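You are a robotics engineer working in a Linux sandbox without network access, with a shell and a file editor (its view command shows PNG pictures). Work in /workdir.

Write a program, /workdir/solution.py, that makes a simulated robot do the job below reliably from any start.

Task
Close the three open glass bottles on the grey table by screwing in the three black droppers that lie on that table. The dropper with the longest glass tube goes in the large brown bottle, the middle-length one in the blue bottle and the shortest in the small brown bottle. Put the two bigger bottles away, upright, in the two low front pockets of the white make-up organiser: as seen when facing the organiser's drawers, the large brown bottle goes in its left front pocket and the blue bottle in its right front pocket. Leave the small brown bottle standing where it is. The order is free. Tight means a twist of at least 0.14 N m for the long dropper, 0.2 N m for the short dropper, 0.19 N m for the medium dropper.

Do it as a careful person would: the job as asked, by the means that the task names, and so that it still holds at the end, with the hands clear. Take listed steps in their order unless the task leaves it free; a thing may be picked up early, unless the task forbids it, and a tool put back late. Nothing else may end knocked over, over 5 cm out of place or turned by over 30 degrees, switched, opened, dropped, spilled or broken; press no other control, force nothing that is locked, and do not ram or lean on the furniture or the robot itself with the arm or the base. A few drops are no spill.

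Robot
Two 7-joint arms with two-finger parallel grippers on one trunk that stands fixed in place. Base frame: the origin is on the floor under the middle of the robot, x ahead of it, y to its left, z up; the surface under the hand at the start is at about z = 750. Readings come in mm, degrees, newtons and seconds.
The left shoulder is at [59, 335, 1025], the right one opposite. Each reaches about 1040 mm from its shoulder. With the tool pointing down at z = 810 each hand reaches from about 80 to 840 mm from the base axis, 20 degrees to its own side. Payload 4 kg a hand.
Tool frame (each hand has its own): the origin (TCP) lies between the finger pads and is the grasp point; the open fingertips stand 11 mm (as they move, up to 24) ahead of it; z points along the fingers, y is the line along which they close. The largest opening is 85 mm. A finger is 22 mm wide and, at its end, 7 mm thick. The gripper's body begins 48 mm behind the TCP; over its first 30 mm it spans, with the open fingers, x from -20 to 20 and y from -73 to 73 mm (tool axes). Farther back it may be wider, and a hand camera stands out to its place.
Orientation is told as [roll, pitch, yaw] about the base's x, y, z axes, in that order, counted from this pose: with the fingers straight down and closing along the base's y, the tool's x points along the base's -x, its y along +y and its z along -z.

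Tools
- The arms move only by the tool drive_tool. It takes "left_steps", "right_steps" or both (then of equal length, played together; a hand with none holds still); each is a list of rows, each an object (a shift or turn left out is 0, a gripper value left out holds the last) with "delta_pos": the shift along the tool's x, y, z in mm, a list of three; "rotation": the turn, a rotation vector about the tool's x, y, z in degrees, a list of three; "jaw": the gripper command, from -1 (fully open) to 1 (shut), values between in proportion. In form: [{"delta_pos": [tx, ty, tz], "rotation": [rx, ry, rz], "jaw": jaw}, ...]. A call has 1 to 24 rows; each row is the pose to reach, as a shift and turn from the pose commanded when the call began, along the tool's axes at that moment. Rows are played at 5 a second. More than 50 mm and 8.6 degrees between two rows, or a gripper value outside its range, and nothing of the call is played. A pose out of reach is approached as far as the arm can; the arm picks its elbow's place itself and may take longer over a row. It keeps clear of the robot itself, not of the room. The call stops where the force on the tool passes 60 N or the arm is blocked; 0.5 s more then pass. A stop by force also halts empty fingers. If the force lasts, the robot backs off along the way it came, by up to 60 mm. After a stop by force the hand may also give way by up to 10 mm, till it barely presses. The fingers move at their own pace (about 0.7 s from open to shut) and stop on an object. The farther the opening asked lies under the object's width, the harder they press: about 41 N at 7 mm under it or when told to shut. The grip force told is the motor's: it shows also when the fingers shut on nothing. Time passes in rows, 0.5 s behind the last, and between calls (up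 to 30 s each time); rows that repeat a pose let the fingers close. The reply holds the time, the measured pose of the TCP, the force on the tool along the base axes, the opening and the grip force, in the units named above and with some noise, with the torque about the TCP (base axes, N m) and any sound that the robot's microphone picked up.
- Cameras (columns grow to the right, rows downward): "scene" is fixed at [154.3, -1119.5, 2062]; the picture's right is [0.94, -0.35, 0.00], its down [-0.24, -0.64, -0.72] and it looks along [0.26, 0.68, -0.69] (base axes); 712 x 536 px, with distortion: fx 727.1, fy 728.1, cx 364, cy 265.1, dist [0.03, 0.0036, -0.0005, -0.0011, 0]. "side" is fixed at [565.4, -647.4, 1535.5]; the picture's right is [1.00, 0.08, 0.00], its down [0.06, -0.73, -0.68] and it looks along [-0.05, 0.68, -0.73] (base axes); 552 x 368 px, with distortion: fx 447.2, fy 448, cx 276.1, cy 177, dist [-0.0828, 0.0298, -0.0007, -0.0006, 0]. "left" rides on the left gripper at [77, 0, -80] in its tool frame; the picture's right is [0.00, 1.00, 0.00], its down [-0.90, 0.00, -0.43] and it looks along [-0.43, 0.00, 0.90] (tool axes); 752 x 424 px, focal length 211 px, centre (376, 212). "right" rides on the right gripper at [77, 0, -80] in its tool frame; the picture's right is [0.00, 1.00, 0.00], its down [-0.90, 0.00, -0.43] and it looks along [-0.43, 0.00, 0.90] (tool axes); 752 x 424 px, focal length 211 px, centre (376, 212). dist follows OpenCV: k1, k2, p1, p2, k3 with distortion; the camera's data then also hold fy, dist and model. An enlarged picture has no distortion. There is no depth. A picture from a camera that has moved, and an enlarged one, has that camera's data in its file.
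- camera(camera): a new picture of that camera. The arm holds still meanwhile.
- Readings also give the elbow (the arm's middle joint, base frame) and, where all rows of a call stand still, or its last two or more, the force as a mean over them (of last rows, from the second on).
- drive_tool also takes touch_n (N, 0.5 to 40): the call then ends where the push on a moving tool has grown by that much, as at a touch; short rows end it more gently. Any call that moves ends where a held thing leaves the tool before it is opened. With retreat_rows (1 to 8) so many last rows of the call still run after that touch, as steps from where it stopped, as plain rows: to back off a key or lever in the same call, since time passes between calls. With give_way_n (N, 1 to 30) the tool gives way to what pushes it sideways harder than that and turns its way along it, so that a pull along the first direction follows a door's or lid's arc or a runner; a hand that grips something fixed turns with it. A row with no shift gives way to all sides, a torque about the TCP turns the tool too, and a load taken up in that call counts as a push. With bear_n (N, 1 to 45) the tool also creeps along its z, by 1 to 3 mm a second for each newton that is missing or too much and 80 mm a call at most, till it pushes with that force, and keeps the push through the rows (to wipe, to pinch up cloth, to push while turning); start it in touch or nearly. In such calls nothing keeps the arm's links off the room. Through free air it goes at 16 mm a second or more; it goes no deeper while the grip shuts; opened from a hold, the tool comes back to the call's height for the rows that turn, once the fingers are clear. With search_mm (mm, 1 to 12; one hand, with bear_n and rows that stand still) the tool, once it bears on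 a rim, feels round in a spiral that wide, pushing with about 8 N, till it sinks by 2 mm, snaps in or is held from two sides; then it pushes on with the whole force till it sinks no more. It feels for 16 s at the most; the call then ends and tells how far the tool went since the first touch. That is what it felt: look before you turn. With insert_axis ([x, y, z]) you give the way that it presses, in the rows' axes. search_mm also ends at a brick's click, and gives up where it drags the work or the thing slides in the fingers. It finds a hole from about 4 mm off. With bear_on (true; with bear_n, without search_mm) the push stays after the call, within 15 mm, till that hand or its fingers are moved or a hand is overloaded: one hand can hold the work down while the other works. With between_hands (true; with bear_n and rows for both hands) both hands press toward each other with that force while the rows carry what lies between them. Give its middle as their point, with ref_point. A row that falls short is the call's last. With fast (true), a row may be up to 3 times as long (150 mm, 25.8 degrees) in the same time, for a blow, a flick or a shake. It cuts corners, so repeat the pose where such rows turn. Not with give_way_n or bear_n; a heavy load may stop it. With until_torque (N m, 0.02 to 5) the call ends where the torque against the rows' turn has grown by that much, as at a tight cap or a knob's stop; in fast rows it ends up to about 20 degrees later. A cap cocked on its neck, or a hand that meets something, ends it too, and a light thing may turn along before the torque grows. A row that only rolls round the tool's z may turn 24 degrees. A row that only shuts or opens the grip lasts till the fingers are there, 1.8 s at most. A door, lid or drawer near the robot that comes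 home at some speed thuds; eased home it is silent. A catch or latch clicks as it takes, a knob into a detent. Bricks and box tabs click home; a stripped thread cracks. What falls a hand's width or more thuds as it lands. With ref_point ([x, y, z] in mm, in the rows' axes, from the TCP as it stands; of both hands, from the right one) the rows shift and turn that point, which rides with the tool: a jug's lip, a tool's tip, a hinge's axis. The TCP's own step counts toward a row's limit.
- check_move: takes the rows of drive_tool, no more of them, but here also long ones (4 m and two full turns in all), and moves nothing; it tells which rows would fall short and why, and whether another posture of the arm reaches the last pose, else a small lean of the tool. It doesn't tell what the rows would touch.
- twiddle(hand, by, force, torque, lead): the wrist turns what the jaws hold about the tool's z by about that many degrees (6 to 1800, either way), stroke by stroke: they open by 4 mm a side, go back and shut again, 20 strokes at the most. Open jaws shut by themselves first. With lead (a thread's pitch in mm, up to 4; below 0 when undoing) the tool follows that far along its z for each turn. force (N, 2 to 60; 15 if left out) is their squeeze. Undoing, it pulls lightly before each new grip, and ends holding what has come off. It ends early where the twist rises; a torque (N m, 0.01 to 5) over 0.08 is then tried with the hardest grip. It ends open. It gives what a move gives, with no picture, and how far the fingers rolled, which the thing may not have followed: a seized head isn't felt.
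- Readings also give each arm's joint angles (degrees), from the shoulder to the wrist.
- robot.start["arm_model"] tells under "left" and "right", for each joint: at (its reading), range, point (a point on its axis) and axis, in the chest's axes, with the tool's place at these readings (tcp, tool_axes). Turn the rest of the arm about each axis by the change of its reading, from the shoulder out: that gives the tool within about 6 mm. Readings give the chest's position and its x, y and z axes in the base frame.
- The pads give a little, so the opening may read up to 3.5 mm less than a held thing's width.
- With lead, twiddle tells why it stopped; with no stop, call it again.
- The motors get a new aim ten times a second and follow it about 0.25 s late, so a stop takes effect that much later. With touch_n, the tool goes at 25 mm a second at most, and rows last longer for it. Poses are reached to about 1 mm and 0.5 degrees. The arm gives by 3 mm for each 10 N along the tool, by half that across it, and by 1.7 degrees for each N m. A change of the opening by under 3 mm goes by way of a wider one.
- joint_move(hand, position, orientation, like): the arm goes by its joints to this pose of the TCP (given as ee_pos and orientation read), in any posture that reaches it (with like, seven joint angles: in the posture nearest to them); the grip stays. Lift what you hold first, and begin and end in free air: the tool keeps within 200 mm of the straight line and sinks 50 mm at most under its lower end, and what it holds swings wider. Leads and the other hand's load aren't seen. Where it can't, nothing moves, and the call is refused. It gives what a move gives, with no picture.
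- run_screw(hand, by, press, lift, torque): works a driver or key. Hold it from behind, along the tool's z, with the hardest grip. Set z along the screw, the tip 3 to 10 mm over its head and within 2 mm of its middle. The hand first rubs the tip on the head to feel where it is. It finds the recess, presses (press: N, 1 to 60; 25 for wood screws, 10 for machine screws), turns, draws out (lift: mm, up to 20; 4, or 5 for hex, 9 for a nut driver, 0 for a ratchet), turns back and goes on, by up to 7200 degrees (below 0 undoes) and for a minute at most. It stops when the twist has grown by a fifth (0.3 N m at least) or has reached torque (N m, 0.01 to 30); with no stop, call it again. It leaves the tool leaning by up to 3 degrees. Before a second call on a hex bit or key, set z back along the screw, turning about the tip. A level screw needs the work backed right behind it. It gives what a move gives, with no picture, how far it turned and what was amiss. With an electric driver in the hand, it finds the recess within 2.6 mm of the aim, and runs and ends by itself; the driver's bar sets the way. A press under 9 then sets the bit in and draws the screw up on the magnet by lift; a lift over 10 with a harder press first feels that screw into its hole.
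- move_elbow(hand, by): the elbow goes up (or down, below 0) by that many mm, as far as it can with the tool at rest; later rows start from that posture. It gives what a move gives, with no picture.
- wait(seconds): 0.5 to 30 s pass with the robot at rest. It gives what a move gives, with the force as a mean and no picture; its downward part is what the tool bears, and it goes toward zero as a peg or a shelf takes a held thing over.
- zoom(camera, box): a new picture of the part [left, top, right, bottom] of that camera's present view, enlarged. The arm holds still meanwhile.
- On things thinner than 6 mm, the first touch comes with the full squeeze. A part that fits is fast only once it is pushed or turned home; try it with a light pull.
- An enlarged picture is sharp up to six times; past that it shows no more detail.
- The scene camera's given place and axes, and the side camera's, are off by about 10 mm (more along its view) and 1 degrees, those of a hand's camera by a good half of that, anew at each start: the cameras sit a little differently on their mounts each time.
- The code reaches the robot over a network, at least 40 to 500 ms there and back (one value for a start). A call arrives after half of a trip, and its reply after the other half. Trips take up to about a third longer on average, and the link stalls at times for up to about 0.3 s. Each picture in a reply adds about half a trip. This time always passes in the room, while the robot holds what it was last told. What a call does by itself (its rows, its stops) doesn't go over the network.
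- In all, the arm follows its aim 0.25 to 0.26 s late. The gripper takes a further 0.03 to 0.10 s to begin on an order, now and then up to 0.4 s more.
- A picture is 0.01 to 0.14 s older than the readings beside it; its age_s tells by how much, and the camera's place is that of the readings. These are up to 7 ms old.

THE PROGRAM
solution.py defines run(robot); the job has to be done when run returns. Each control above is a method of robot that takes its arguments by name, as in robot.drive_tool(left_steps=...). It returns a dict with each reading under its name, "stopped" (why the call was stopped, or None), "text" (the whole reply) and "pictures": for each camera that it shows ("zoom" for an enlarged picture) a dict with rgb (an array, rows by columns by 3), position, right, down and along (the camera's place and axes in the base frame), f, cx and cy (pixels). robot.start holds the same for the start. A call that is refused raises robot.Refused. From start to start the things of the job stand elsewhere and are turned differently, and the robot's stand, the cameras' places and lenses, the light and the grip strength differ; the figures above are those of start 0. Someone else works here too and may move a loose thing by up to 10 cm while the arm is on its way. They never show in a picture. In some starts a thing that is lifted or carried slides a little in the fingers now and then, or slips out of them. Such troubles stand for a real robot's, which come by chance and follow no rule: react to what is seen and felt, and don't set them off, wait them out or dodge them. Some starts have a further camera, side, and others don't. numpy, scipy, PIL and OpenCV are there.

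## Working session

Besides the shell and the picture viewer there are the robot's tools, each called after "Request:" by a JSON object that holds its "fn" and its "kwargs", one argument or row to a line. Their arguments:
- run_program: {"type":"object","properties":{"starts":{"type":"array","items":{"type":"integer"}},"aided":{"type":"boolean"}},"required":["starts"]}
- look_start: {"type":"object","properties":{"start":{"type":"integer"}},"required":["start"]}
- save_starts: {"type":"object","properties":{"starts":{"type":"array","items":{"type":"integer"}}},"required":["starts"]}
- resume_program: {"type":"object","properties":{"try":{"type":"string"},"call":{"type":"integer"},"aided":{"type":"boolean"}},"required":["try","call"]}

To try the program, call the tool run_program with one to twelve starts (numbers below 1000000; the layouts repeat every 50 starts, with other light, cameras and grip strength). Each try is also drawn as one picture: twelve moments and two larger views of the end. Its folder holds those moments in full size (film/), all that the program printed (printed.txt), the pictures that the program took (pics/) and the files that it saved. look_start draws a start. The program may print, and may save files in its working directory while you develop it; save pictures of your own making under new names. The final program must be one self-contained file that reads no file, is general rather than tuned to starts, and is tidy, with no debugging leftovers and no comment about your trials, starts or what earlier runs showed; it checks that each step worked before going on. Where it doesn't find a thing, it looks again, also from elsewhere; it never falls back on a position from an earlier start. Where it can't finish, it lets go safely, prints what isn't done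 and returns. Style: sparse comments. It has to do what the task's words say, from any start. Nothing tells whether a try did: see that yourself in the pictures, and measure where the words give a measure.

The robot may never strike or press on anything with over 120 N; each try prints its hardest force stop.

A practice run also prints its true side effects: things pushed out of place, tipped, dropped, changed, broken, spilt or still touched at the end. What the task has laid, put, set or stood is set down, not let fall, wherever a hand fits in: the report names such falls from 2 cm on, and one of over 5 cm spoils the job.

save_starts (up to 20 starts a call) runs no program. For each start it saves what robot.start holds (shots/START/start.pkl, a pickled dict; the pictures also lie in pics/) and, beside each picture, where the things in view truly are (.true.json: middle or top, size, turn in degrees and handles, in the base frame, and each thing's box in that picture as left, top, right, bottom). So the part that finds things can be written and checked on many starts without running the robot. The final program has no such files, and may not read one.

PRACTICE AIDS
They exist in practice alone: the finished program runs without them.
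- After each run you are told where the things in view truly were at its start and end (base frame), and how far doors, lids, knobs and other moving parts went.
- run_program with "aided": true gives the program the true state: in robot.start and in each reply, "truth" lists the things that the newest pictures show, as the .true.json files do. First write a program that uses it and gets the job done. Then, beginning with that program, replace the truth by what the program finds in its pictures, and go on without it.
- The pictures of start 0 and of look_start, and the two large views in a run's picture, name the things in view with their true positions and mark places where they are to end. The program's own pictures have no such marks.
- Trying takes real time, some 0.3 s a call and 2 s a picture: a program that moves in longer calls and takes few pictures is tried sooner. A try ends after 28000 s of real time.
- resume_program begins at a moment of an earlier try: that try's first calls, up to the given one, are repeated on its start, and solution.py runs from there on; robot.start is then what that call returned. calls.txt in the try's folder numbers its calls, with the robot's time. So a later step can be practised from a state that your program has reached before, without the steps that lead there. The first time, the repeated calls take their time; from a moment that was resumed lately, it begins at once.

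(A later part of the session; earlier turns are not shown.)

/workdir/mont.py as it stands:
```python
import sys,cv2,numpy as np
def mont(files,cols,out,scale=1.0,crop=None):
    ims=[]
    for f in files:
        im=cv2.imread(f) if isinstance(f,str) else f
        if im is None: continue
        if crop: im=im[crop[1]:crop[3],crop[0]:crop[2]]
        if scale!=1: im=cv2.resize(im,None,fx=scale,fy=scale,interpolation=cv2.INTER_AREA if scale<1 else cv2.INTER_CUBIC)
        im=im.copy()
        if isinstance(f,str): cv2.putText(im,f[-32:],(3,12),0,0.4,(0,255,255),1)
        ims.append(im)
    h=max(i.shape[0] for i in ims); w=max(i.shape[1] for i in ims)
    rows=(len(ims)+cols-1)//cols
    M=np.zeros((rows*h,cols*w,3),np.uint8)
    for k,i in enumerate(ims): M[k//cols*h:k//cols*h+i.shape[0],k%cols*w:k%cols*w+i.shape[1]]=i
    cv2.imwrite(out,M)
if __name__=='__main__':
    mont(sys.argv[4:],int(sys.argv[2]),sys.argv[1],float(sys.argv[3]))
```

View /workdir/v/a.png

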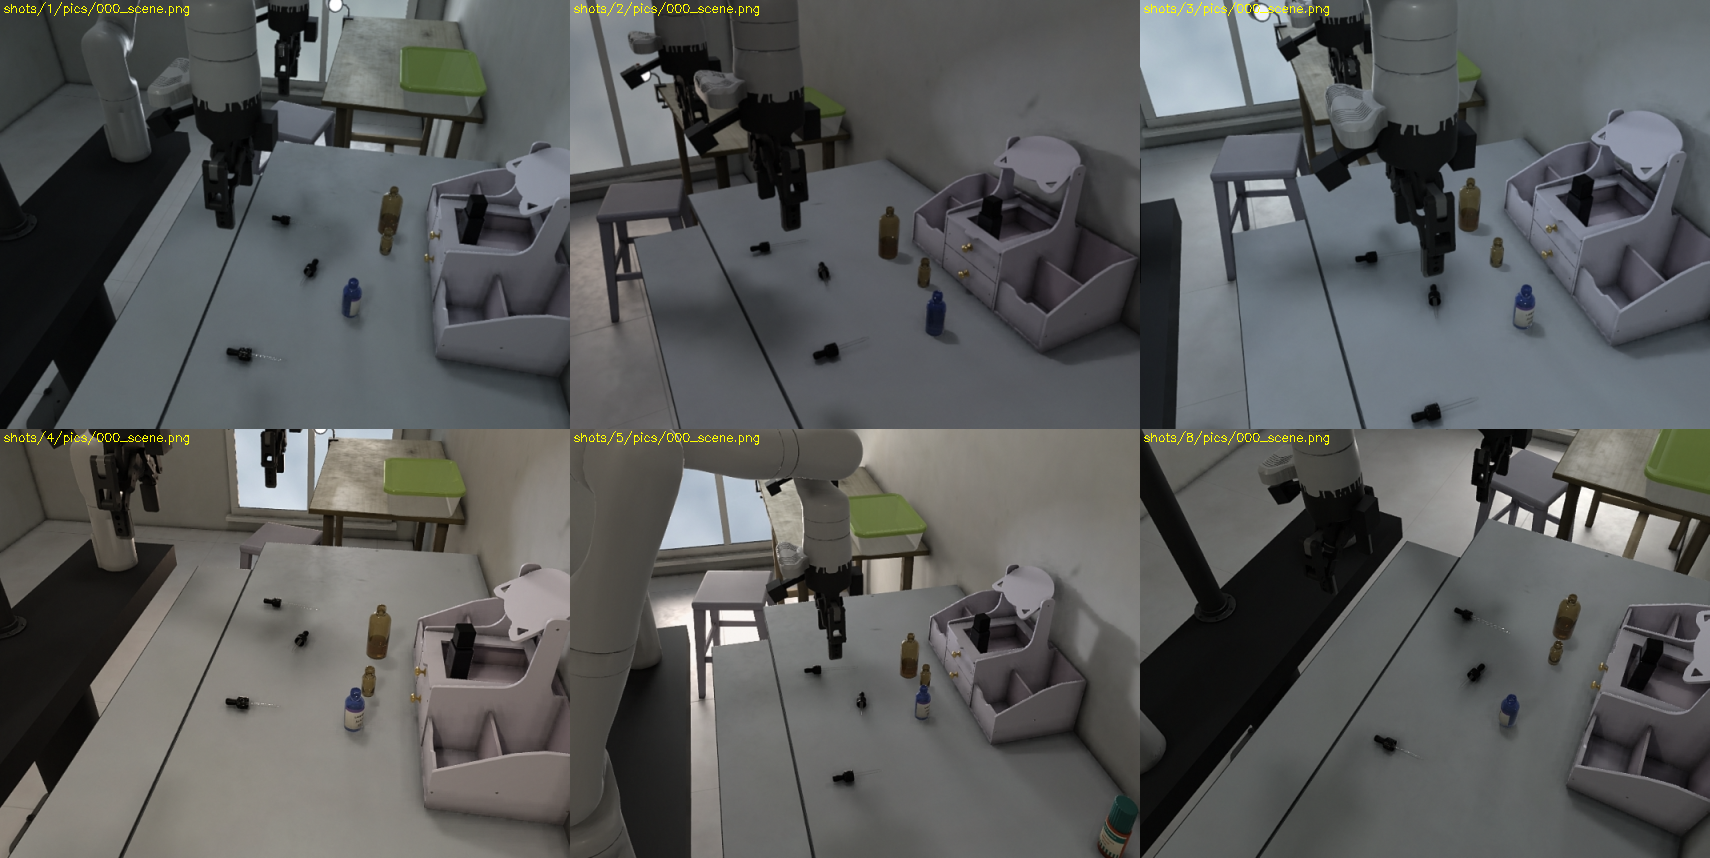

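View /workdir/v/b.png

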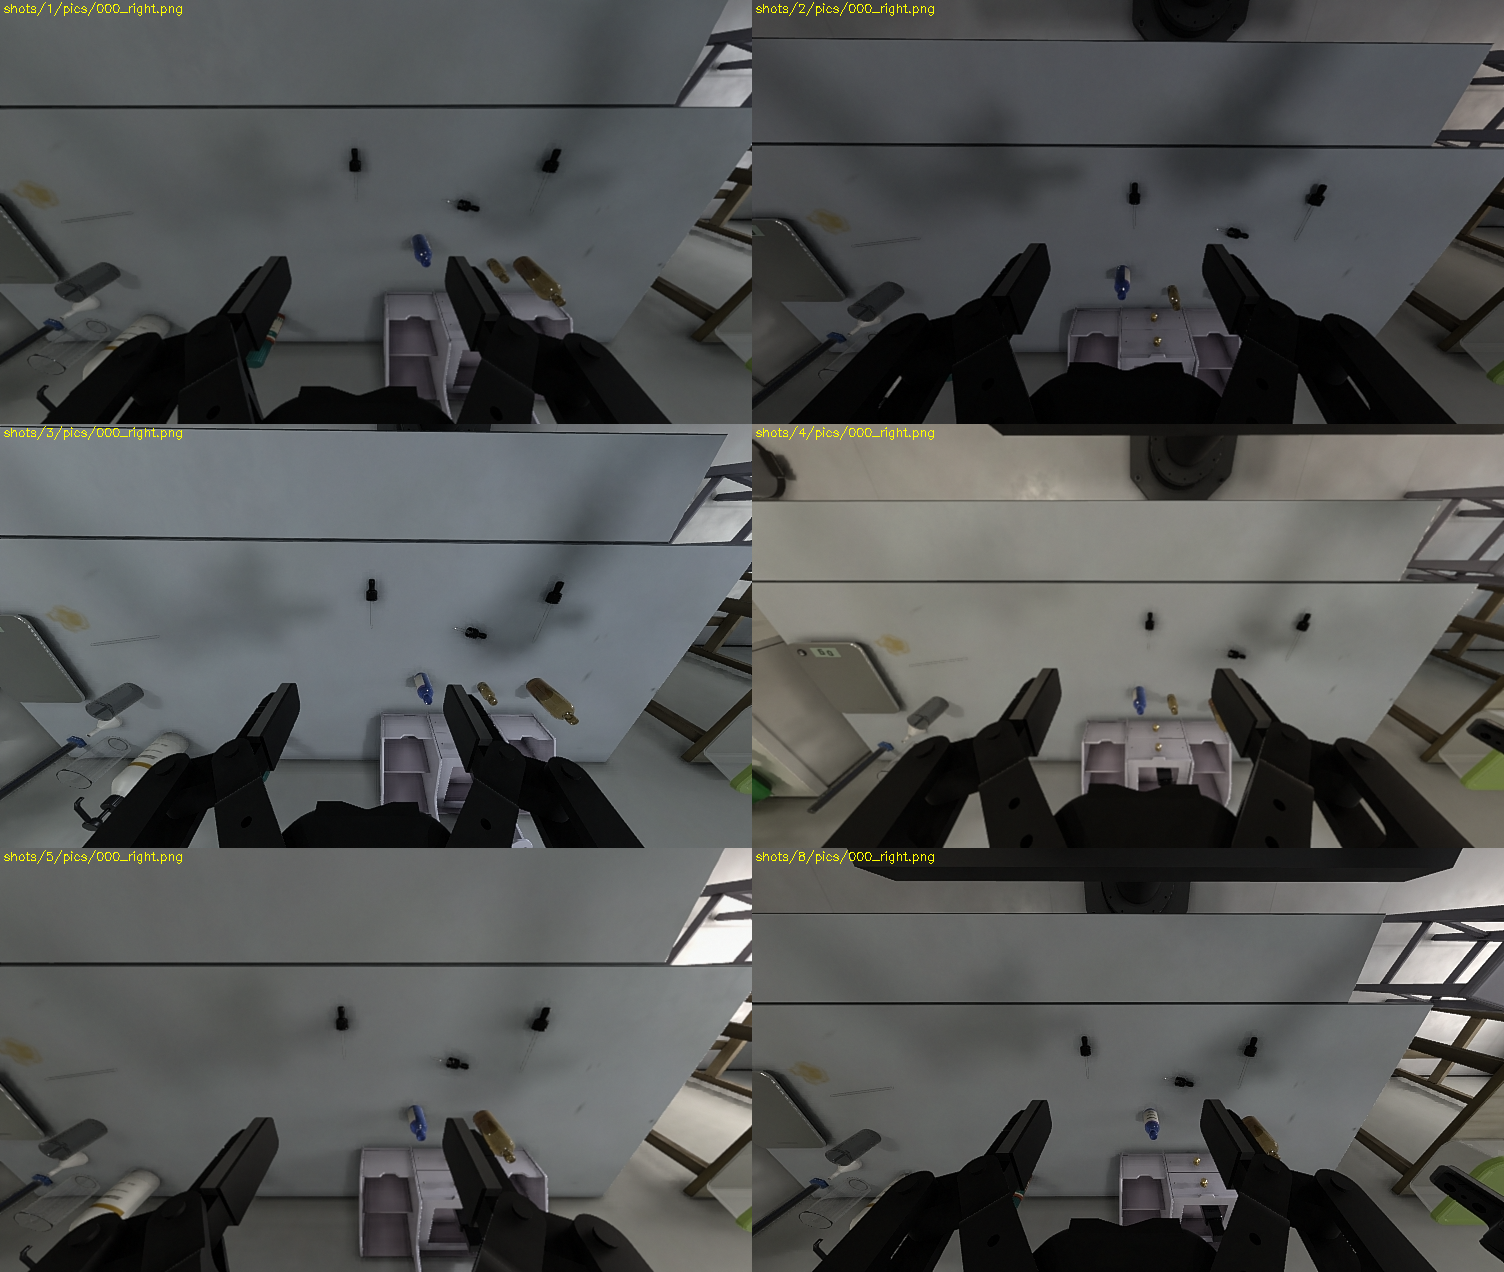

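```bash
cd /workdir; cat > dump.py <<'E'
import json,glob,sys,pickle,numpy as np
np.set_printoptions(precision=2,suppress=True,linewidth=200)
for s in range(30):
    T={}
    for f in glob.glob(f'shots/{s}/pics/*.true.json'):
        for t in json.load(open(f))['things']: T[t['name']]=t
    d=pickle.load(open(f'shots/{s}/start.pkl','rb'))
    g=lambda n:[int(v) for v in T[n].get('centre',T[n].get('top'))[:2]] if n in T else None
    o=''
    for h in('left','right'):
        p=d['pictures'][h]; o+=f" {np.array(p['position'])-d[h+'_ee_pos']} {p['f']} {p['rgb'].shape[:2]} {p['along'][0]:.3f}"
    print(s,len(d['pictures']),o if s<12 else '', *([g('large dropper bottle'),g('slim dropper bottle'),g('lavender bottle'),g('long dropper'),[T[n+' dropper']['yaw'] for n in('long','medium','short')],g('perfume bottle'),g('organiser right front pocket')] if s>=20 else []))
E
python3 dump.py | grep -v '^1[2-9]'
```

```text
0 4  [-76.3   1.9  79.5] 210.8 (424, 752) 0.430 [-77.7   0.   79.9] 210.8 (424, 752) 0.430
1 4  [-77.9   1.6  79.6] 210.8 (424, 752) 0.431 [-76.8   0.   80. ] 210.8 (424, 752) 0.431
2 4  [-75.8   1.1  79.4] 210.8 (424, 752) 0.429 [-76.9   0.   79.8] 210.8 (424, 752) 0.430
3 4  [-75.1   0.2  79.9] 210.8 (424, 752) 0.430 [-76.9   0.1  79.9] 210.8 (424, 752) 0.431
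4 4  [-77.6   1.7  79.6] 210.8 (424, 752) 0.430 [-76.9  -0.1  79.8] 210.8 (424, 752) 0.431
5 4  [-78.8   0.1  79.8] 210.8 (424, 752) 0.430 [-76.9   0.   79.9] 210.8 (424, 752) 0.431
6 4  [-78.    0.7  79.8] 210.8 (424, 752) 0.430 [-76.9  -0.2  79.8] 210.8 (424, 752) 0.431
7 4  [-75.4  -0.2  79.6] 210.8 (424, 752) 0.430 [-77.1  -0.1  80. ] 210.8 (424, 752) 0.430
8 4  [-75.2  -0.1  79.5] 210.8 (424, 752) 0.431 [-76.9   0.   79.8] 210.8 (424, 752) 0.430
9 4  [-78.2  -0.5  79.6] 210.8 (424, 752) 0.429 [-76.8  -0.1  79.6] 210.8 (424, 752) 0.430
10 4  [-77.7   1.6  79.6] 210.8 (424, 752) 0.432 [-76.8   0.1  80. ] 210.8 (424, 752) 0.431
11 4  [-78.6  -0.1  79.5] 210.8 (424, 752) 0.431 [-76.9   0.4  80. ] 210.8 (424, 752) 0.431
20 4  [689, 47] [703, -72] [648, -155] [496, 110] [-90.0, -90.0, 165.0] [813, -117] None
21 4  [688, 4] [676, -109] [660, -200] [496, 110] [-90.0, -90.0, 165.0] [813, -134] [809, -285]
22 4  [784, 261] [780, 133] [754, -19] [596, 210] [-90.0, -90.0, 165.0] None [909, -55]
23 4  [664, 28] [657, -63] [614, -154] [496, 160] [-90.0, -90.0, 165.0] None [809, -223]
24 4  [772, 50] [753, -53] [712, -188] [596, 110] [-90.0, -90.0, 165.0] None [909, -249]
25 4  [715, 145] [722, 71] [677, -57] [546, 160] [-90.0, -90.0, 165.0] [864, 27] None
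26 4  [679, 89] [681, -45] [632, -118] [496, 160] [-90.0, -90.0, 165.0] None None
27 4  [713, 15] [734, -104] [693, -197] [546, 160] [-90.0, -90.0, 165.0] None [859, -292]
28 4  [707, 129] [710, 6] [650, -123] [546, 210] [-90.0, -90.0, 165.0] [863, -18] [859, -169]
29 4  [679, 96] [661, 13] [620, -138] [546, 160] [-90.0, -90.0, 165.0] [815, -15] None
```

```bash
cd /workdir; mkdir -p dev; cat > dev/base0.py <<'E'
import numpy as np, cv2, pickle, json
from scipy.spatial.transform import Rotation as Rot, Slerp
np.set_printoptions(precision=2,suppress=True,linewidth=200)
R0=np.diag([-1.,1,-1])
def rz(a): return Rot.from_euler('z',a,degrees=True).as_matrix()
def ry(a): return Rot.from_euler('y',a,degrees=True).as_matrix()
def rx(a): return Rot.from_euler('x',a,degrees=True).as_matrix()
def slant(az,th,top=False):
    # tool points toward azimuth az, leaning th from straight down
    R=rz(az)@ry(-th)@R0
    return R@rz(180) if top else R
class Bot:
    def __init__(s,robot):
        s.r=robot; s.last=robot.start; s.n=0; s.log=[]
        s.truth={t['name']:t for t in robot.start.get('truth',[])} if isinstance(robot.start.get('truth',[]),list) else robot.start['truth']
    def call(s,name,**k):
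        r=getattr(s.r,name)(**k)
        if 'left_ee_pos' in r: s.last=r
        return r
    def pose(s,h):
        return np.array(s.last[h+'_ee_pos'],float), Rot.from_euler('xyz',s.last[h+'_orientation'],degrees=True).as_matrix()@R0
    def rows(s,h,poses,jaw=None):
        p,R=s.pose(h); out=[]
        for q,Q in poses:
            r={'delta_pos':(R.T@(q-p)).tolist(),'rotation':Rot.from_matrix(R.T@Q).as_rotvec(degrees=True).tolist()}
            if jaw is not None: r['jaw']=jaw
            out.append(r)
        return out
    def move(s,h,q,Q=None,jaw=None,step=40,rstep=8,**k):
        for it in range(4):
            p,R=s.pose(h); q=np.array(q,float)
            if Q is None: Q=R
            rv=Rot.from_matrix(R.T@Q).as_rotvec()
            n=int(max(np.linalg.norm(q-p)/step,np.degrees(np.linalg.norm(rv))/rstep))+1
            ps=[(p+(q-p)*i/n,R@Rot.from_rotvec(rv*i/n).as_matrix()) for i in range(1,n+1)]
            if n>20: ps=ps[:20]
            r=s.call('drive_tool',**{h+'_steps':s.rows(h,ps,jaw)},**k)
            if n<=20 or r['stopped']: break
        p,R=s.pose(h)
        print('move',h,q,'err',p-q,np.degrees(Rot.from_matrix(R.T@Q).magnitude()).round(1),r['stopped'],r[h+'_joint angles'],r[h+'_contact_force'])
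        return r
    def jaw(s,h,j,n=1):
        return s.call('drive_tool',**{h+'_steps':[{'jaw':j}]*n})
    def save(s,tag,pic):
        s.log.append(dict(tag=tag,pic=pic,state={k:v for k,v in s.last.items() if k not in('pictures','text')}))
        cv2.imwrite(f'my_{tag}.png',pic['rgb'][:,:,::-1])
        pickle.dump(s.log,open('log.pkl','wb'))
    def cam(s,c,tag):
        r=s.call('camera',camera=c); pic=r['pictures'][c]; s.save(tag,pic); return pic
    def zoom(s,c,box,tag):
        r=s.call('zoom',camera=c,box=[int(b) for b in box]); pic=r['pictures']['zoom']; s.save(tag,pic); return pic
def proj(pic,P):
    d=np.asarray(P,float)-pic['position']
    z=d@np.array(pic['along'])
    return np.stack([pic['cx']+pic['f']*(d@np.array(pic['right']))/z,pic['cy']+pic['f']*(d@np.array(pic['down']))/z],-1)
def box(pic,P,w,h=None):
    u,v=proj(pic,P); h=h or w
    return [u-w/2,v-h/2,u+w/2,v+h/2]
E
cat dev/base0.py - > solution.py <<'E'
def run(robot):
    b=Bot(robot)
    print(type(robot.start['truth']), str(robot.start['truth'])[:600])
    T=b.truth
    C=lambda n:np.array(T[n]['centre'])
    r=b.move('right',[450,-180,900]); print(r['text']); print(list(r), list(r['pictures']))
    p=b.cam('right','a')
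    z=b.zoom('right',box(p,C('medium dropper'),150),'med'); print({k:(v.shape if k=='rgb' else v) for k,v in z.items()}, box(p,C('medium dropper'),150))
    b.move('left',[470,160,900]); p=b.cam('left','b')
    b.zoom('left',box(p,C('long dropper'),170),'long')
    b.move('left',[500,300,1050])
    b.move('right',[520,-20,900]); p=b.cam('right','c')
    b.zoom('right',box(p,C('short dropper'),130),'short')
    b.move('right',[560,-40,900],slant(0,60)); p=b.cam('right','d')
    for n in ('large dropper bottle','lavender bottle','slim dropper bottle'):
        b.zoom('right',box(p,C(n),160 if n[2]=='r' else 120),n[:3])
    b.move('right',[680,-70,1080],slant(0,35)); p=b.cam('right','e')
    b.zoom('right',box(p,[850,-67,800],400,260),'org')
    b.zoom('scene',[380,180,580,380],'orgs')
    print(robot.check_move(right_steps=b.rows('right',[(np.array([850,-200,830.]),slant(0,0))])) ['text'])
E
```

```text
(no output)
```

Request:
{"fn": "run_program", "kwargs": {
  "starts": [0],
  "aided": true
}}

```text
start 0: the program ran to its end; ended at 16 s after 20 calls; force stops 0; side effects: none; picture: runs/003_start0/film.png
truly, at the start (base frame, mm): large dropper bottle middle [701.0, 87.0, 805.0], turned -22.0 degrees; lavender bottle middle [655.0, -124.0, 789.0], turned -72.0 degrees; slim dropper bottle middle [686.0, -44.0, 779.0], turned 50.0 degrees; organiser right front pocket top [809.0, -202.0, 757.0], turned -90.0 degrees; long dropper middle [496.0, 160.0, 758.0], turned -90.0 degrees; short dropper middle [534.0, 15.0, 761.0], turned 165.0 degrees; medium dropper middle [479.0, -180.0, 760.0], turned -90.0 degrees; perfume cap middle [813.0, -51.0, 909.0], turned -82.0 degrees; perfume bottle middle [813.0, -51.0, 861.0], turned -82.0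 degrees; organiser lid middle [843.0, -67.0, 870.0], turned to -0.0 degrees (shut 0.0, open 67.0)
truly, at the end (base frame, mm): large dropper bottle middle [701.0, 87.0, 805.0], turned -22.0 degrees; lavender bottle middle [655.0, -124.0, 789.0], turned -72.0 degrees; slim dropper bottle middle [686.0, -44.0, 779.0], turned 50.0 degrees; organiser right front pocket top [809.0, -202.0, 757.0], turned -90.0 degrees; perfume cap middle [813.0, -51.0, 909.0], turned -82.0 degrees; swivel mirror middle [896.0, -67.0, 988.0], turned to 124.1 degrees (shut 0.0, open 180.0); perfume bottle middle [813.0, -51.0, 861.0], turned -82.0 degrees; organiser lid middle [843.0, -67.0, 870.0], turned to -0.0 degrees (shut 0.0, open 67.0); organiser top drawer middle [846.0, -67.0, 830.0], slid to 0.0 (shut 0.0, open 140.0); long dropper middle [496.0, 160.0, 758.0], turned -90.0 degrees; make-up organiser middle [855.0, -68.0, 879.0], turned -90.0 degrees; organiser bottom drawer middle [846.0, -67.0, 773.0], slid to 0.0 (shut 0.0, open 140.0); short dropper middle [534.0, 15.0, 761.0], turned 165.0 degrees; medium dropper middle [479.0, -180.0, 760.0], turned -90.0 degrees
truly, parts that move: organiser lid turns from 0 (shut) to 67 (open) degrees: -0 at the start, -0 to -0 on the way, -0 at the end; organiser top drawer slides from 0 (shut) to 140 (open) mm: 0 at the start, 0 to 0 on the way, 0 at the end; organiser bottom drawer slides from 0 (shut) to 140 (open) mm: 0 at the start, 0 to 0 on the way, 0 at the end; swivel mirror turns from 0 (shut) to 180 (open) degrees: 124.1 at the start, 124.1 to 124.1 on the way, 124.1 at the end
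-180.  900.] err [-1.6 -0.7 -3.2] 0.1 None [-6.4, 30.4, -39.4, 104.1, 23.3, 54.0, 136.8] [-0.5, -0.6, -0.2]
time: 1.7
left_ee_pos: [512.5, 181.2, 1042.9]
left_orientation: [0.0, 0.0, 0.0]
left_contact_force: [0.8, 0.0, 0.4]
left_ft_torque: [0.01, 0.01, 0.0]
left_width: 85.0
left_gripper_force: 0.0
left_joint angles: [-7.2, 29.1, -42.5, 76.2, 19.4, 81.9, 145.7]
left_elbow: [260.2, 361.4, 1396.7]
right_ee_pos: [448.4, -180.7, 896.8]
right_orientation: [0.0, 0.1, 0.0]
right_contact_force: [-0.5, -0.6, -0.2]
right_ft_torque: [0.01, 0.02, -0.01]
right_width: 85.2
right_gripper_force: 0.2
right_joint angles: [-6.4, 30.4, -39.4, 104.1, 23.3, 54.0, 136.8]
right_elbow: [265.1, -361.7, 1389.1]
right joints allow a turn about the tool's z of: [360.0, -80.0]
chest position: [-0.1, -0.1, 1024.8]
chest axes: [[1.0, 0.0, 0.0], [0.0, 1.0, 0.0], [0.0, 0.0, 1.0]]
['stopped', 'text', 'time', 'left_ee_pos', 'left_orientation', 'left_contact_force', 'left_ft_torque', 'left_width', 'left_gripper_force', 'left_joint angles', 'left_elbow', 'right_ee_pos', 'right_orientation', 'right_contact_force', 'right_ft_torque', 'right_width', 'right_gripper_force', 'right_joint angles', 'right_elbow', "right joints allow a turn about the tool's z of", 'chest position', 'chest axes', 'truth', 'pictures'] []
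{'position': array([ 370.8, -180.5,  977.3]), 'right': array([0., 1., 0.]), 'down': array([ 0.9 , -0.  ,  0.43]), 'along': array([ 0.43,  0.  , -0.9 ]), 'f': 595.8, 'cx': 376.0, 'cy': 200.7, 'age_s': 0.04, 'rgb': (424, 752, 3)} [np.float64(301.1419496019082), np.float64(141.02685085173206), np.float64(451.1419496019082), np.float64(291.0268508517321)]
move left [470. 160. 900.] err [-0.2  1.2 -0.5] 0.1 None [-3.9, 33.3, -39.7, 98.8, 24.8, 56.9, 135.0] [-0.6, 0.7, -0.4]
move left [ 500.  300. 1050.] err [ 0.8 -0.7  2.7] 0.2 None [-25.3, 24.2, -44.5, 81.8, 16.8, 80.7, 160.8] [-0.9, -0.4, 1.3]
move right [520. -20. 900.] err [1.7 0.8 2. ] 0.1 None [15.6, 45.5, -35.8, 73.9, 26.6, 68.9, 127.3] [0.7, 0.2, 1.5]
move right [560. -40. 900.] err [-0.4  1.   1.8] 0.3 None [50.8, 38.8, -0.5, 121.2, 117.0, 49.1, 20.5] [0.0, -0.2, 0.2]
move right [ 680.  -70. 1080.] err [-0.8 -2.2 -0.7] 0.3 None [11.6, 32.9, -34.0, 71.2, 46.1, 57.8, 125.6] [-0.1, 0.5, 0.5]
right hand would fall short: row 1 (row 1: joint 4 at its end (1 is at the shoulder); short by 82.0 mm and 9.0 degrees; no clear posture reaches the last pose from here; it does with the tool turned by [21.0, -21.0, 0.0] degrees about the base axes)
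```

```bash
cd /workdir; ls runs/003_start0 runs/003_start0/pics; cat runs/003_start0/calls.txt | cut -c1-150 | head -8; cd runs/003_start0; python3 ../../mont.py ../../v/a.png 2 1 my_med.png my_long.png my_short.png my_lar.png my_lav.png my_sli.png;  python3 ../../mont.py ../../v/b.png 2 1 my_d.png my_e.png my_org.png my_orgs.png
```

```text
runs/003_start0:
calls.txt
film
film.png
log.pkl
my_a.png
my_b.png
my_c.png
my_d.png
my_e.png
my_lar.png
my_lav.png
my_long.png
my_med.png
my_org.png
my_orgs.png
my_short.png
my_sli.png
pics
printed.txt
solution.py

runs/003_start0/pics:
000_left.json
000_left.png
000_right.json
000_right.png
000_scene.json
000_scene.png
000_side.json
000_side.png
002_right.json
002_right.png
003_zoom.json
003_zoom.png
005_left.json
005_left.png
006_zoom.json
006_zoom.png
010_right.json
010_right.png
011_zoom.json
011_zoom.png
014_right.json
014_right.png
015_zoom.json
015_zoom.png
016_zoom.json
016_zoom.png
017_zoom.json
017_zoom.png
019_right.json
019_right.png
020_zoom.json
020_zoom.png
021_zoom.json
021_zoom.png
1 1.7 s drive_tool
2 1.8 s camera
3 2.0 s zoom
4 3.6 s drive_tool
5 3.7 s camera
6 3.9 s zoom
7 6.0 s drive_tool
8 7.8 s drive_tool
```

View /workdir/v/a.png

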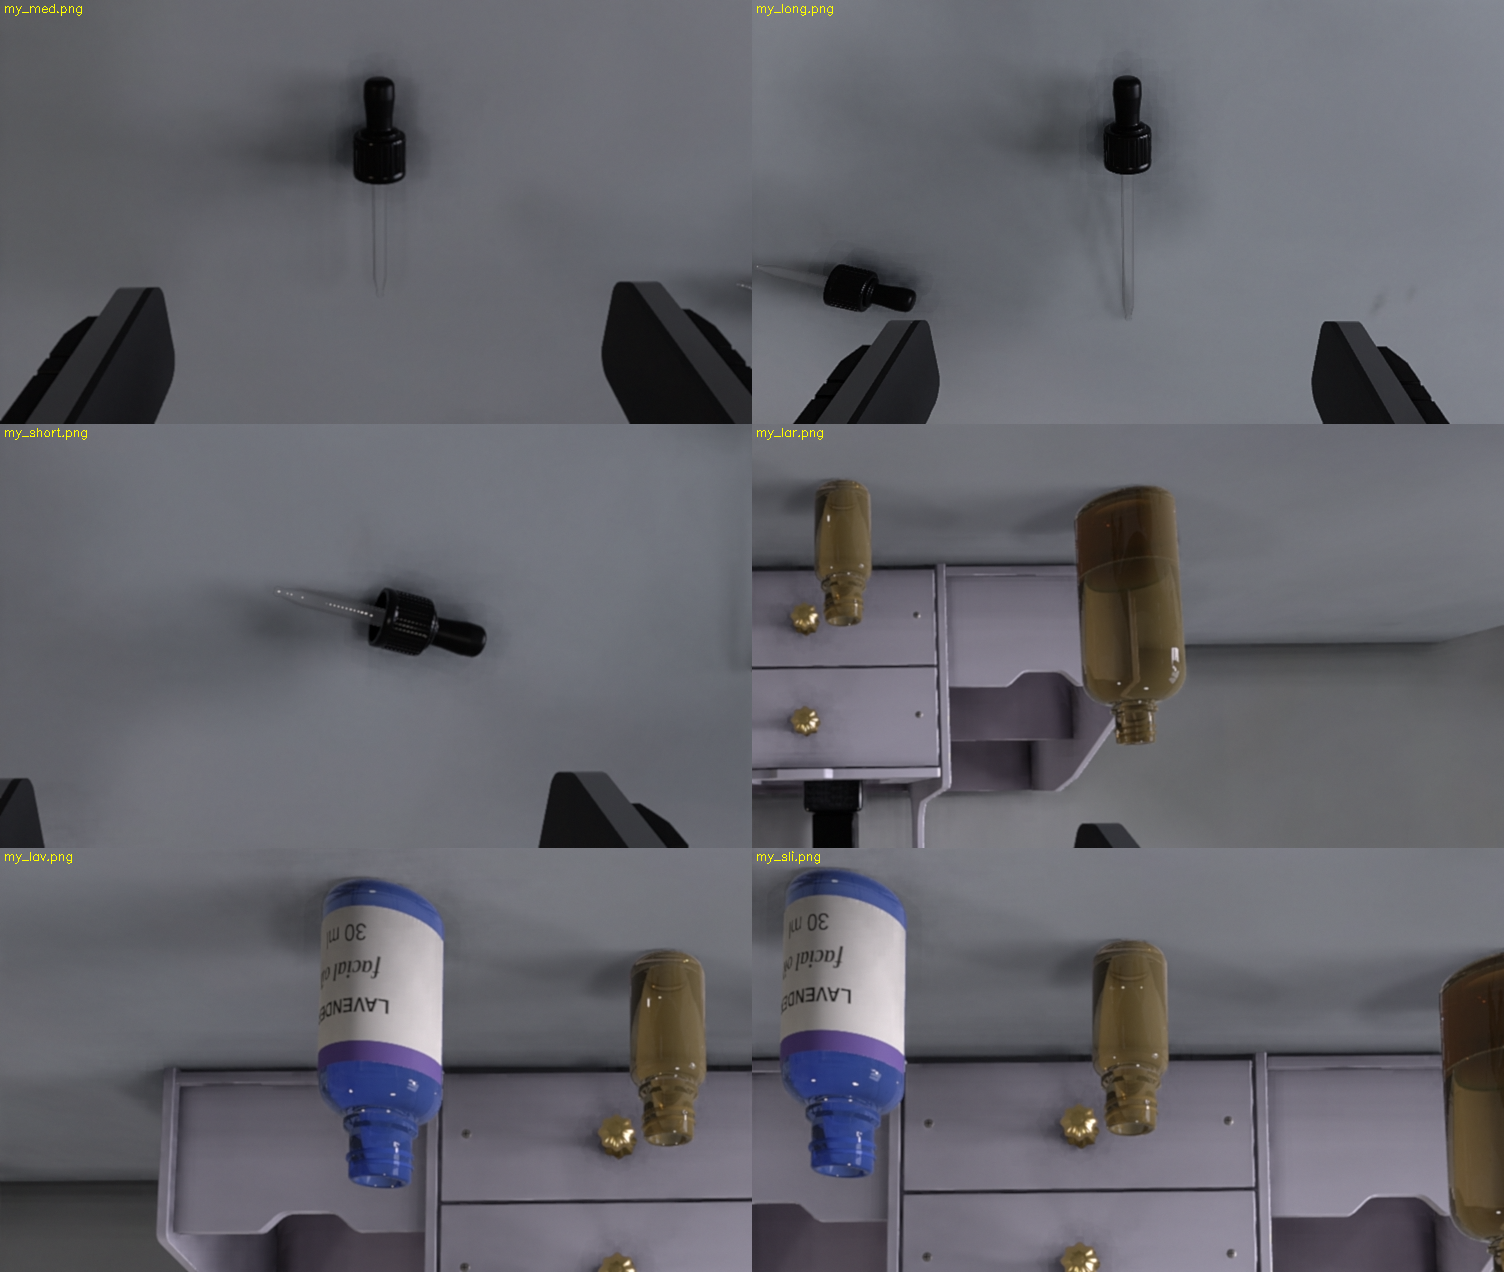

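View /workdir/v/b.png

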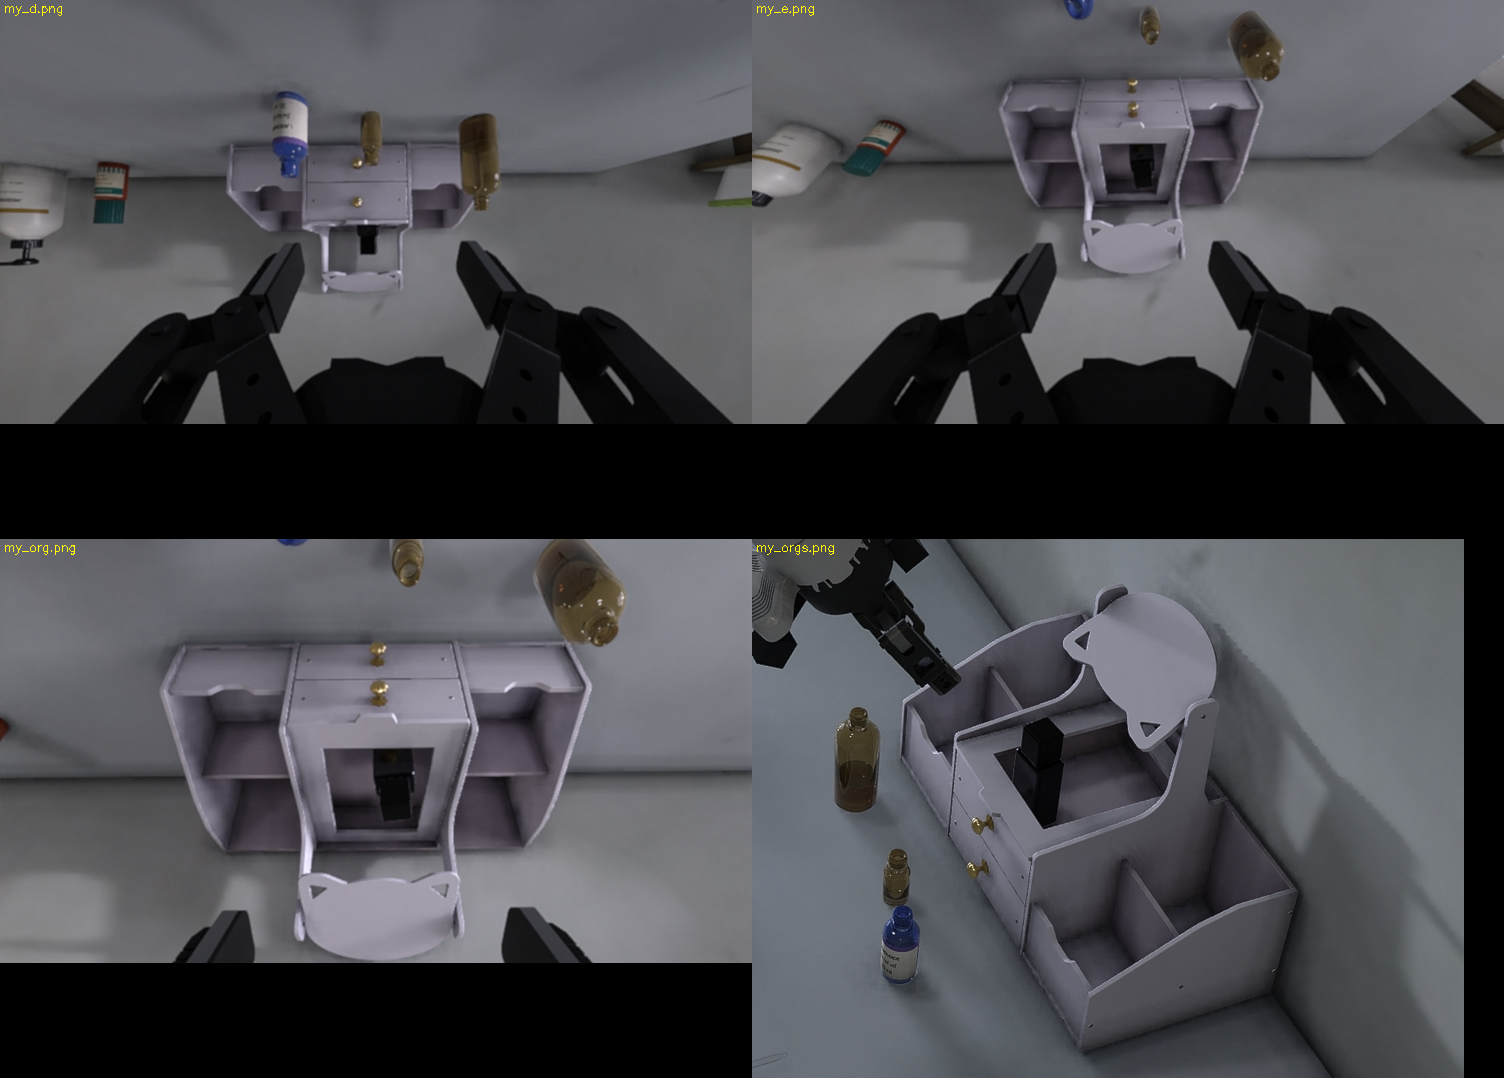

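```bash
cd /workdir; cat dev/base0.py - > solution.py <<'E'
def run(robot):
    b=Bot(robot)
    b.move('left',[450,250,900],slant(0,0))
    b.move('right',[450,-150,1000],slant(0,0))
    b.move('right',[450,-150,1000],slant(60,40))
    b.move('right',[450,-120,1050],slant(90,65))
    b.jaw('right',-1,3)
    def shot(tag):
        b.jaw('right',-1,2)
        p=b.cam('right',tag+'w'); b.zoom('right',box(p,[450,250,1010],320,180),tag)
    shot('side85')
    b.jaw('left',0.45,5); shot('side23')
    b.move('left',[450,250,900],slant(90,0)); shot('front23')
    b.jaw('left',-1,5); shot('front85')
    b.jaw('left',1,5); shot('front0')
    for j in (0.8,0.6,0.4,0.2,0,-0.2,-0.5,-0.8): print(j,b.jaw('left',j,3)['left_width'])
    print(b.last['text'])
E
```

```text
(no output)
```

Request:
{"fn": "run_program", "kwargs": {
  "starts": [0],
  "aided": true
}}

```text
start 0: the program ran to its end; ended at 38 s after 32 calls; force stops 0; side effects: none; picture: runs/004_start0/film.png
truly, at the start (base frame, mm): large dropper bottle middle [701.0, 87.0, 805.0], turned -22.0 degrees; lavender bottle middle [655.0, -124.0, 789.0], turned -72.0 degrees; slim dropper bottle middle [686.0, -44.0, 779.0], turned 50.0 degrees; organiser right front pocket top [809.0, -202.0, 757.0], turned -90.0 degrees; long dropper middle [496.0, 160.0, 758.0], turned -90.0 degrees; short dropper middle [534.0, 15.0, 761.0], turned 165.0 degrees; medium dropper middle [479.0, -180.0, 760.0], turned -90.0 degrees; perfume cap middle [813.0, -51.0, 909.0], turned -82.0 degrees; perfume bottle middle [813.0, -51.0, 861.0], turned -82.0 degrees; organiser lid middle [843.0, -67.0, 870.0], turned to -0.0 degrees (shut 0.0, open 67.0)
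truly, at the end (base frame, mm): large dropper bottle middle [701.0, 87.0, 805.0], turned -22.0 degrees; lavender bottle middle [655.0, -124.0, 789.0], turned -72.0 degrees; slim dropper bottle middle [686.0, -44.0, 779.0], turned 50.0 degrees; organiser left front pocket top [809.0, 67.0, 757.0], turned -90.0 degrees; organiser right front pocket top [809.0, -202.0, 757.0], turned -90.0 degrees; long dropper middle [496.0, 160.0, 758.0], turned -90.0 degrees; short dropper middle [534.0, 15.0, 761.0], turned 165.0 degrees; medium dropper middle [479.0, -180.0, 760.0], turned -90.0 degrees; perfume cap middle [813.0, -51.0, 909.0], turned -82.0 degrees; perfume bottle middle [813.0, -51.0, 861.0], turned -82.0 degrees; organiser lid middle [843.0, -67.0, 870.0], turned to -0.0 degrees (shut 0.0, open 67.0)
truly, parts that move: organiser lid turns from 0 (shut) to 67 (open) degrees: -0 at the start, -0 to -0 on the way, -0 at the end; organiser top drawer slides from 0 (shut) to 140 (open) mm: 0 at the start, 0 to 0 on the way, 0 at the end
move left [450. 250. 900.] err [-1.3 -0.5 -2.6] 0.1 None [-17.6, 28.4, -40.8, 107.8, 23.0, 52.2, 145.8] [0.2, 0.2, 0.2]
move right [ 450. -150. 1000.] err [0.5 0.2 0.1] 0.0 None [-5.0, 24.8, -43.3, 91.0, 17.7, 71.4, 138.5] [1.0, -0.5, -0.8]
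move right [ 450. -150. 1000.] err [-0.5  0.1  1. ] 0.2 None [-57.4, 47.9, -99.7, 121.9, 52.2, 35.7, 175.4] [-0.1, 0.5, 0.3]
move right [ 450. -120. 1050.] err [ 0.  -4.2 -8.8] 6.6 None [-9.9, 110.5, -175.0, 114.1, 84.9, 114.1, 175.4] [1.1, -0.4, 0.3]
move left [450. 250. 900.] err [1.  0.6 2.7] 0.2 None [-2.3, 23.5, -18.1, 107.4, 9.0, 50.5, 69.8] [-0.5, -0.3, 0.3]
0.8 8.0
0.6 16.7
0.4 26.0
0.2 33.8
0 42.8
-0.2 50.9
-0.5 63.9
-0.8 76.9
time: 37.9
left_ee_pos: [450.9, 250.6, 902.6]
left_orientation: [0.1, 0.2, 89.9]
left_contact_force: [0.1, 0.3, -0.2]
left_mean force: [-0.03, 0.04, -0.14]
left_ft_torque: [0.02, 0.01, -0.04]
left_width: 76.9
left_gripper_force: 0.1
left_joint angles: [-2.3, 23.5, -18.1, 107.4, 9.0, 50.5, 69.9]
left_elbow: [225.9, 339.1, 1410.4]
right_ee_pos: [449.9, -124.3, 1041.5]
right_orientation: [2.0, -61.0, 83.2]
right_contact_force: [0.2, 0.2, 0.5]
right_mean force: [0.0, -0.15, 0.04]
right_ft_torque: [0.02, -0.03, 0.02]
right_width: 85.2
right_gripper_force: 0.1
right_joint angles: [-10.0, 110.5, -175.0, 114.1, 84.9, 114.0, 175.4]
right_elbow: [442.2, -417.8, 880.2]
left joints allow a turn about the tool's z of: [160.0, -320.0]
chest position: [-0.1, -0.1, 1024.8]
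chest axes: [[1.0, 0.0, 0.0], [0.0, 1.0, 0.0], [0.0, 0.0, 1.0]]
```

```bash
cd /workdir; cat > dev/handview.py <<'E'
import sys; sys.path.insert(0,'/workdir'); sys.path.insert(0,'/workdir/dev')
from base0 import *
from mont import mont
L={e['tag']:e for e in pickle.load(open('runs/004_start0/log.pkl','rb'))}
out=[]
for tag,ax in(('side23',0),('front23',1),('front85',1)):
    e=L[tag]; st=e['state']; p=np.array(st['left_ee_pos']); R=Rot.from_euler('xyz',st['left_orientation'],degrees=True).as_matrix()@R0
    s=2.6
    U,V=np.meshgrid(np.arange(-120,130,1/s) if ax==0 else np.arange(-90,90,1/s),np.arange(-280,40,1/s))
    P=p+U[...,None]*R[:,ax]+V[...,None]*R[:,2]
    uv=proj(e['pic'],P).astype(np.float32)
    im=cv2.remap(e['pic']['rgb'][:,:,::-1].copy(),uv[...,0],uv[...,1],cv2.INTER_CUBIC)
    im=(255*(im/255.)**0.55).astype(np.uint8)
    for u in range(-120,131,20):
        x=int((u-U[0,0])*s); cv2.line(im,(x,0),(x,2000),(0,255,255) if u else (0,0,255),1); cv2.putText(im,str(u),(x+2,12),0,0.4,(0,0,255),1)
    for v in range(-280,41,20):
        y=int((v+280)*s); cv2.line(im,(0,y),(2000,y),(0,255,255) if v else (0,0,255),1); cv2.putText(im,str(v),(2,y-2),0,0.4,(0,0,255),1)
    out.append(im)
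    print(R.T@(e['pic']['position']-p))
cv2.imwrite('v/a.png',np.hstack(out))
E
python3 dev/handview.py
```

```text
[   8.5 -480.2 -114.9]
[ 482.2    10.15 -108.5 ]
[ 482.2    10.15 -108.4 ]
```

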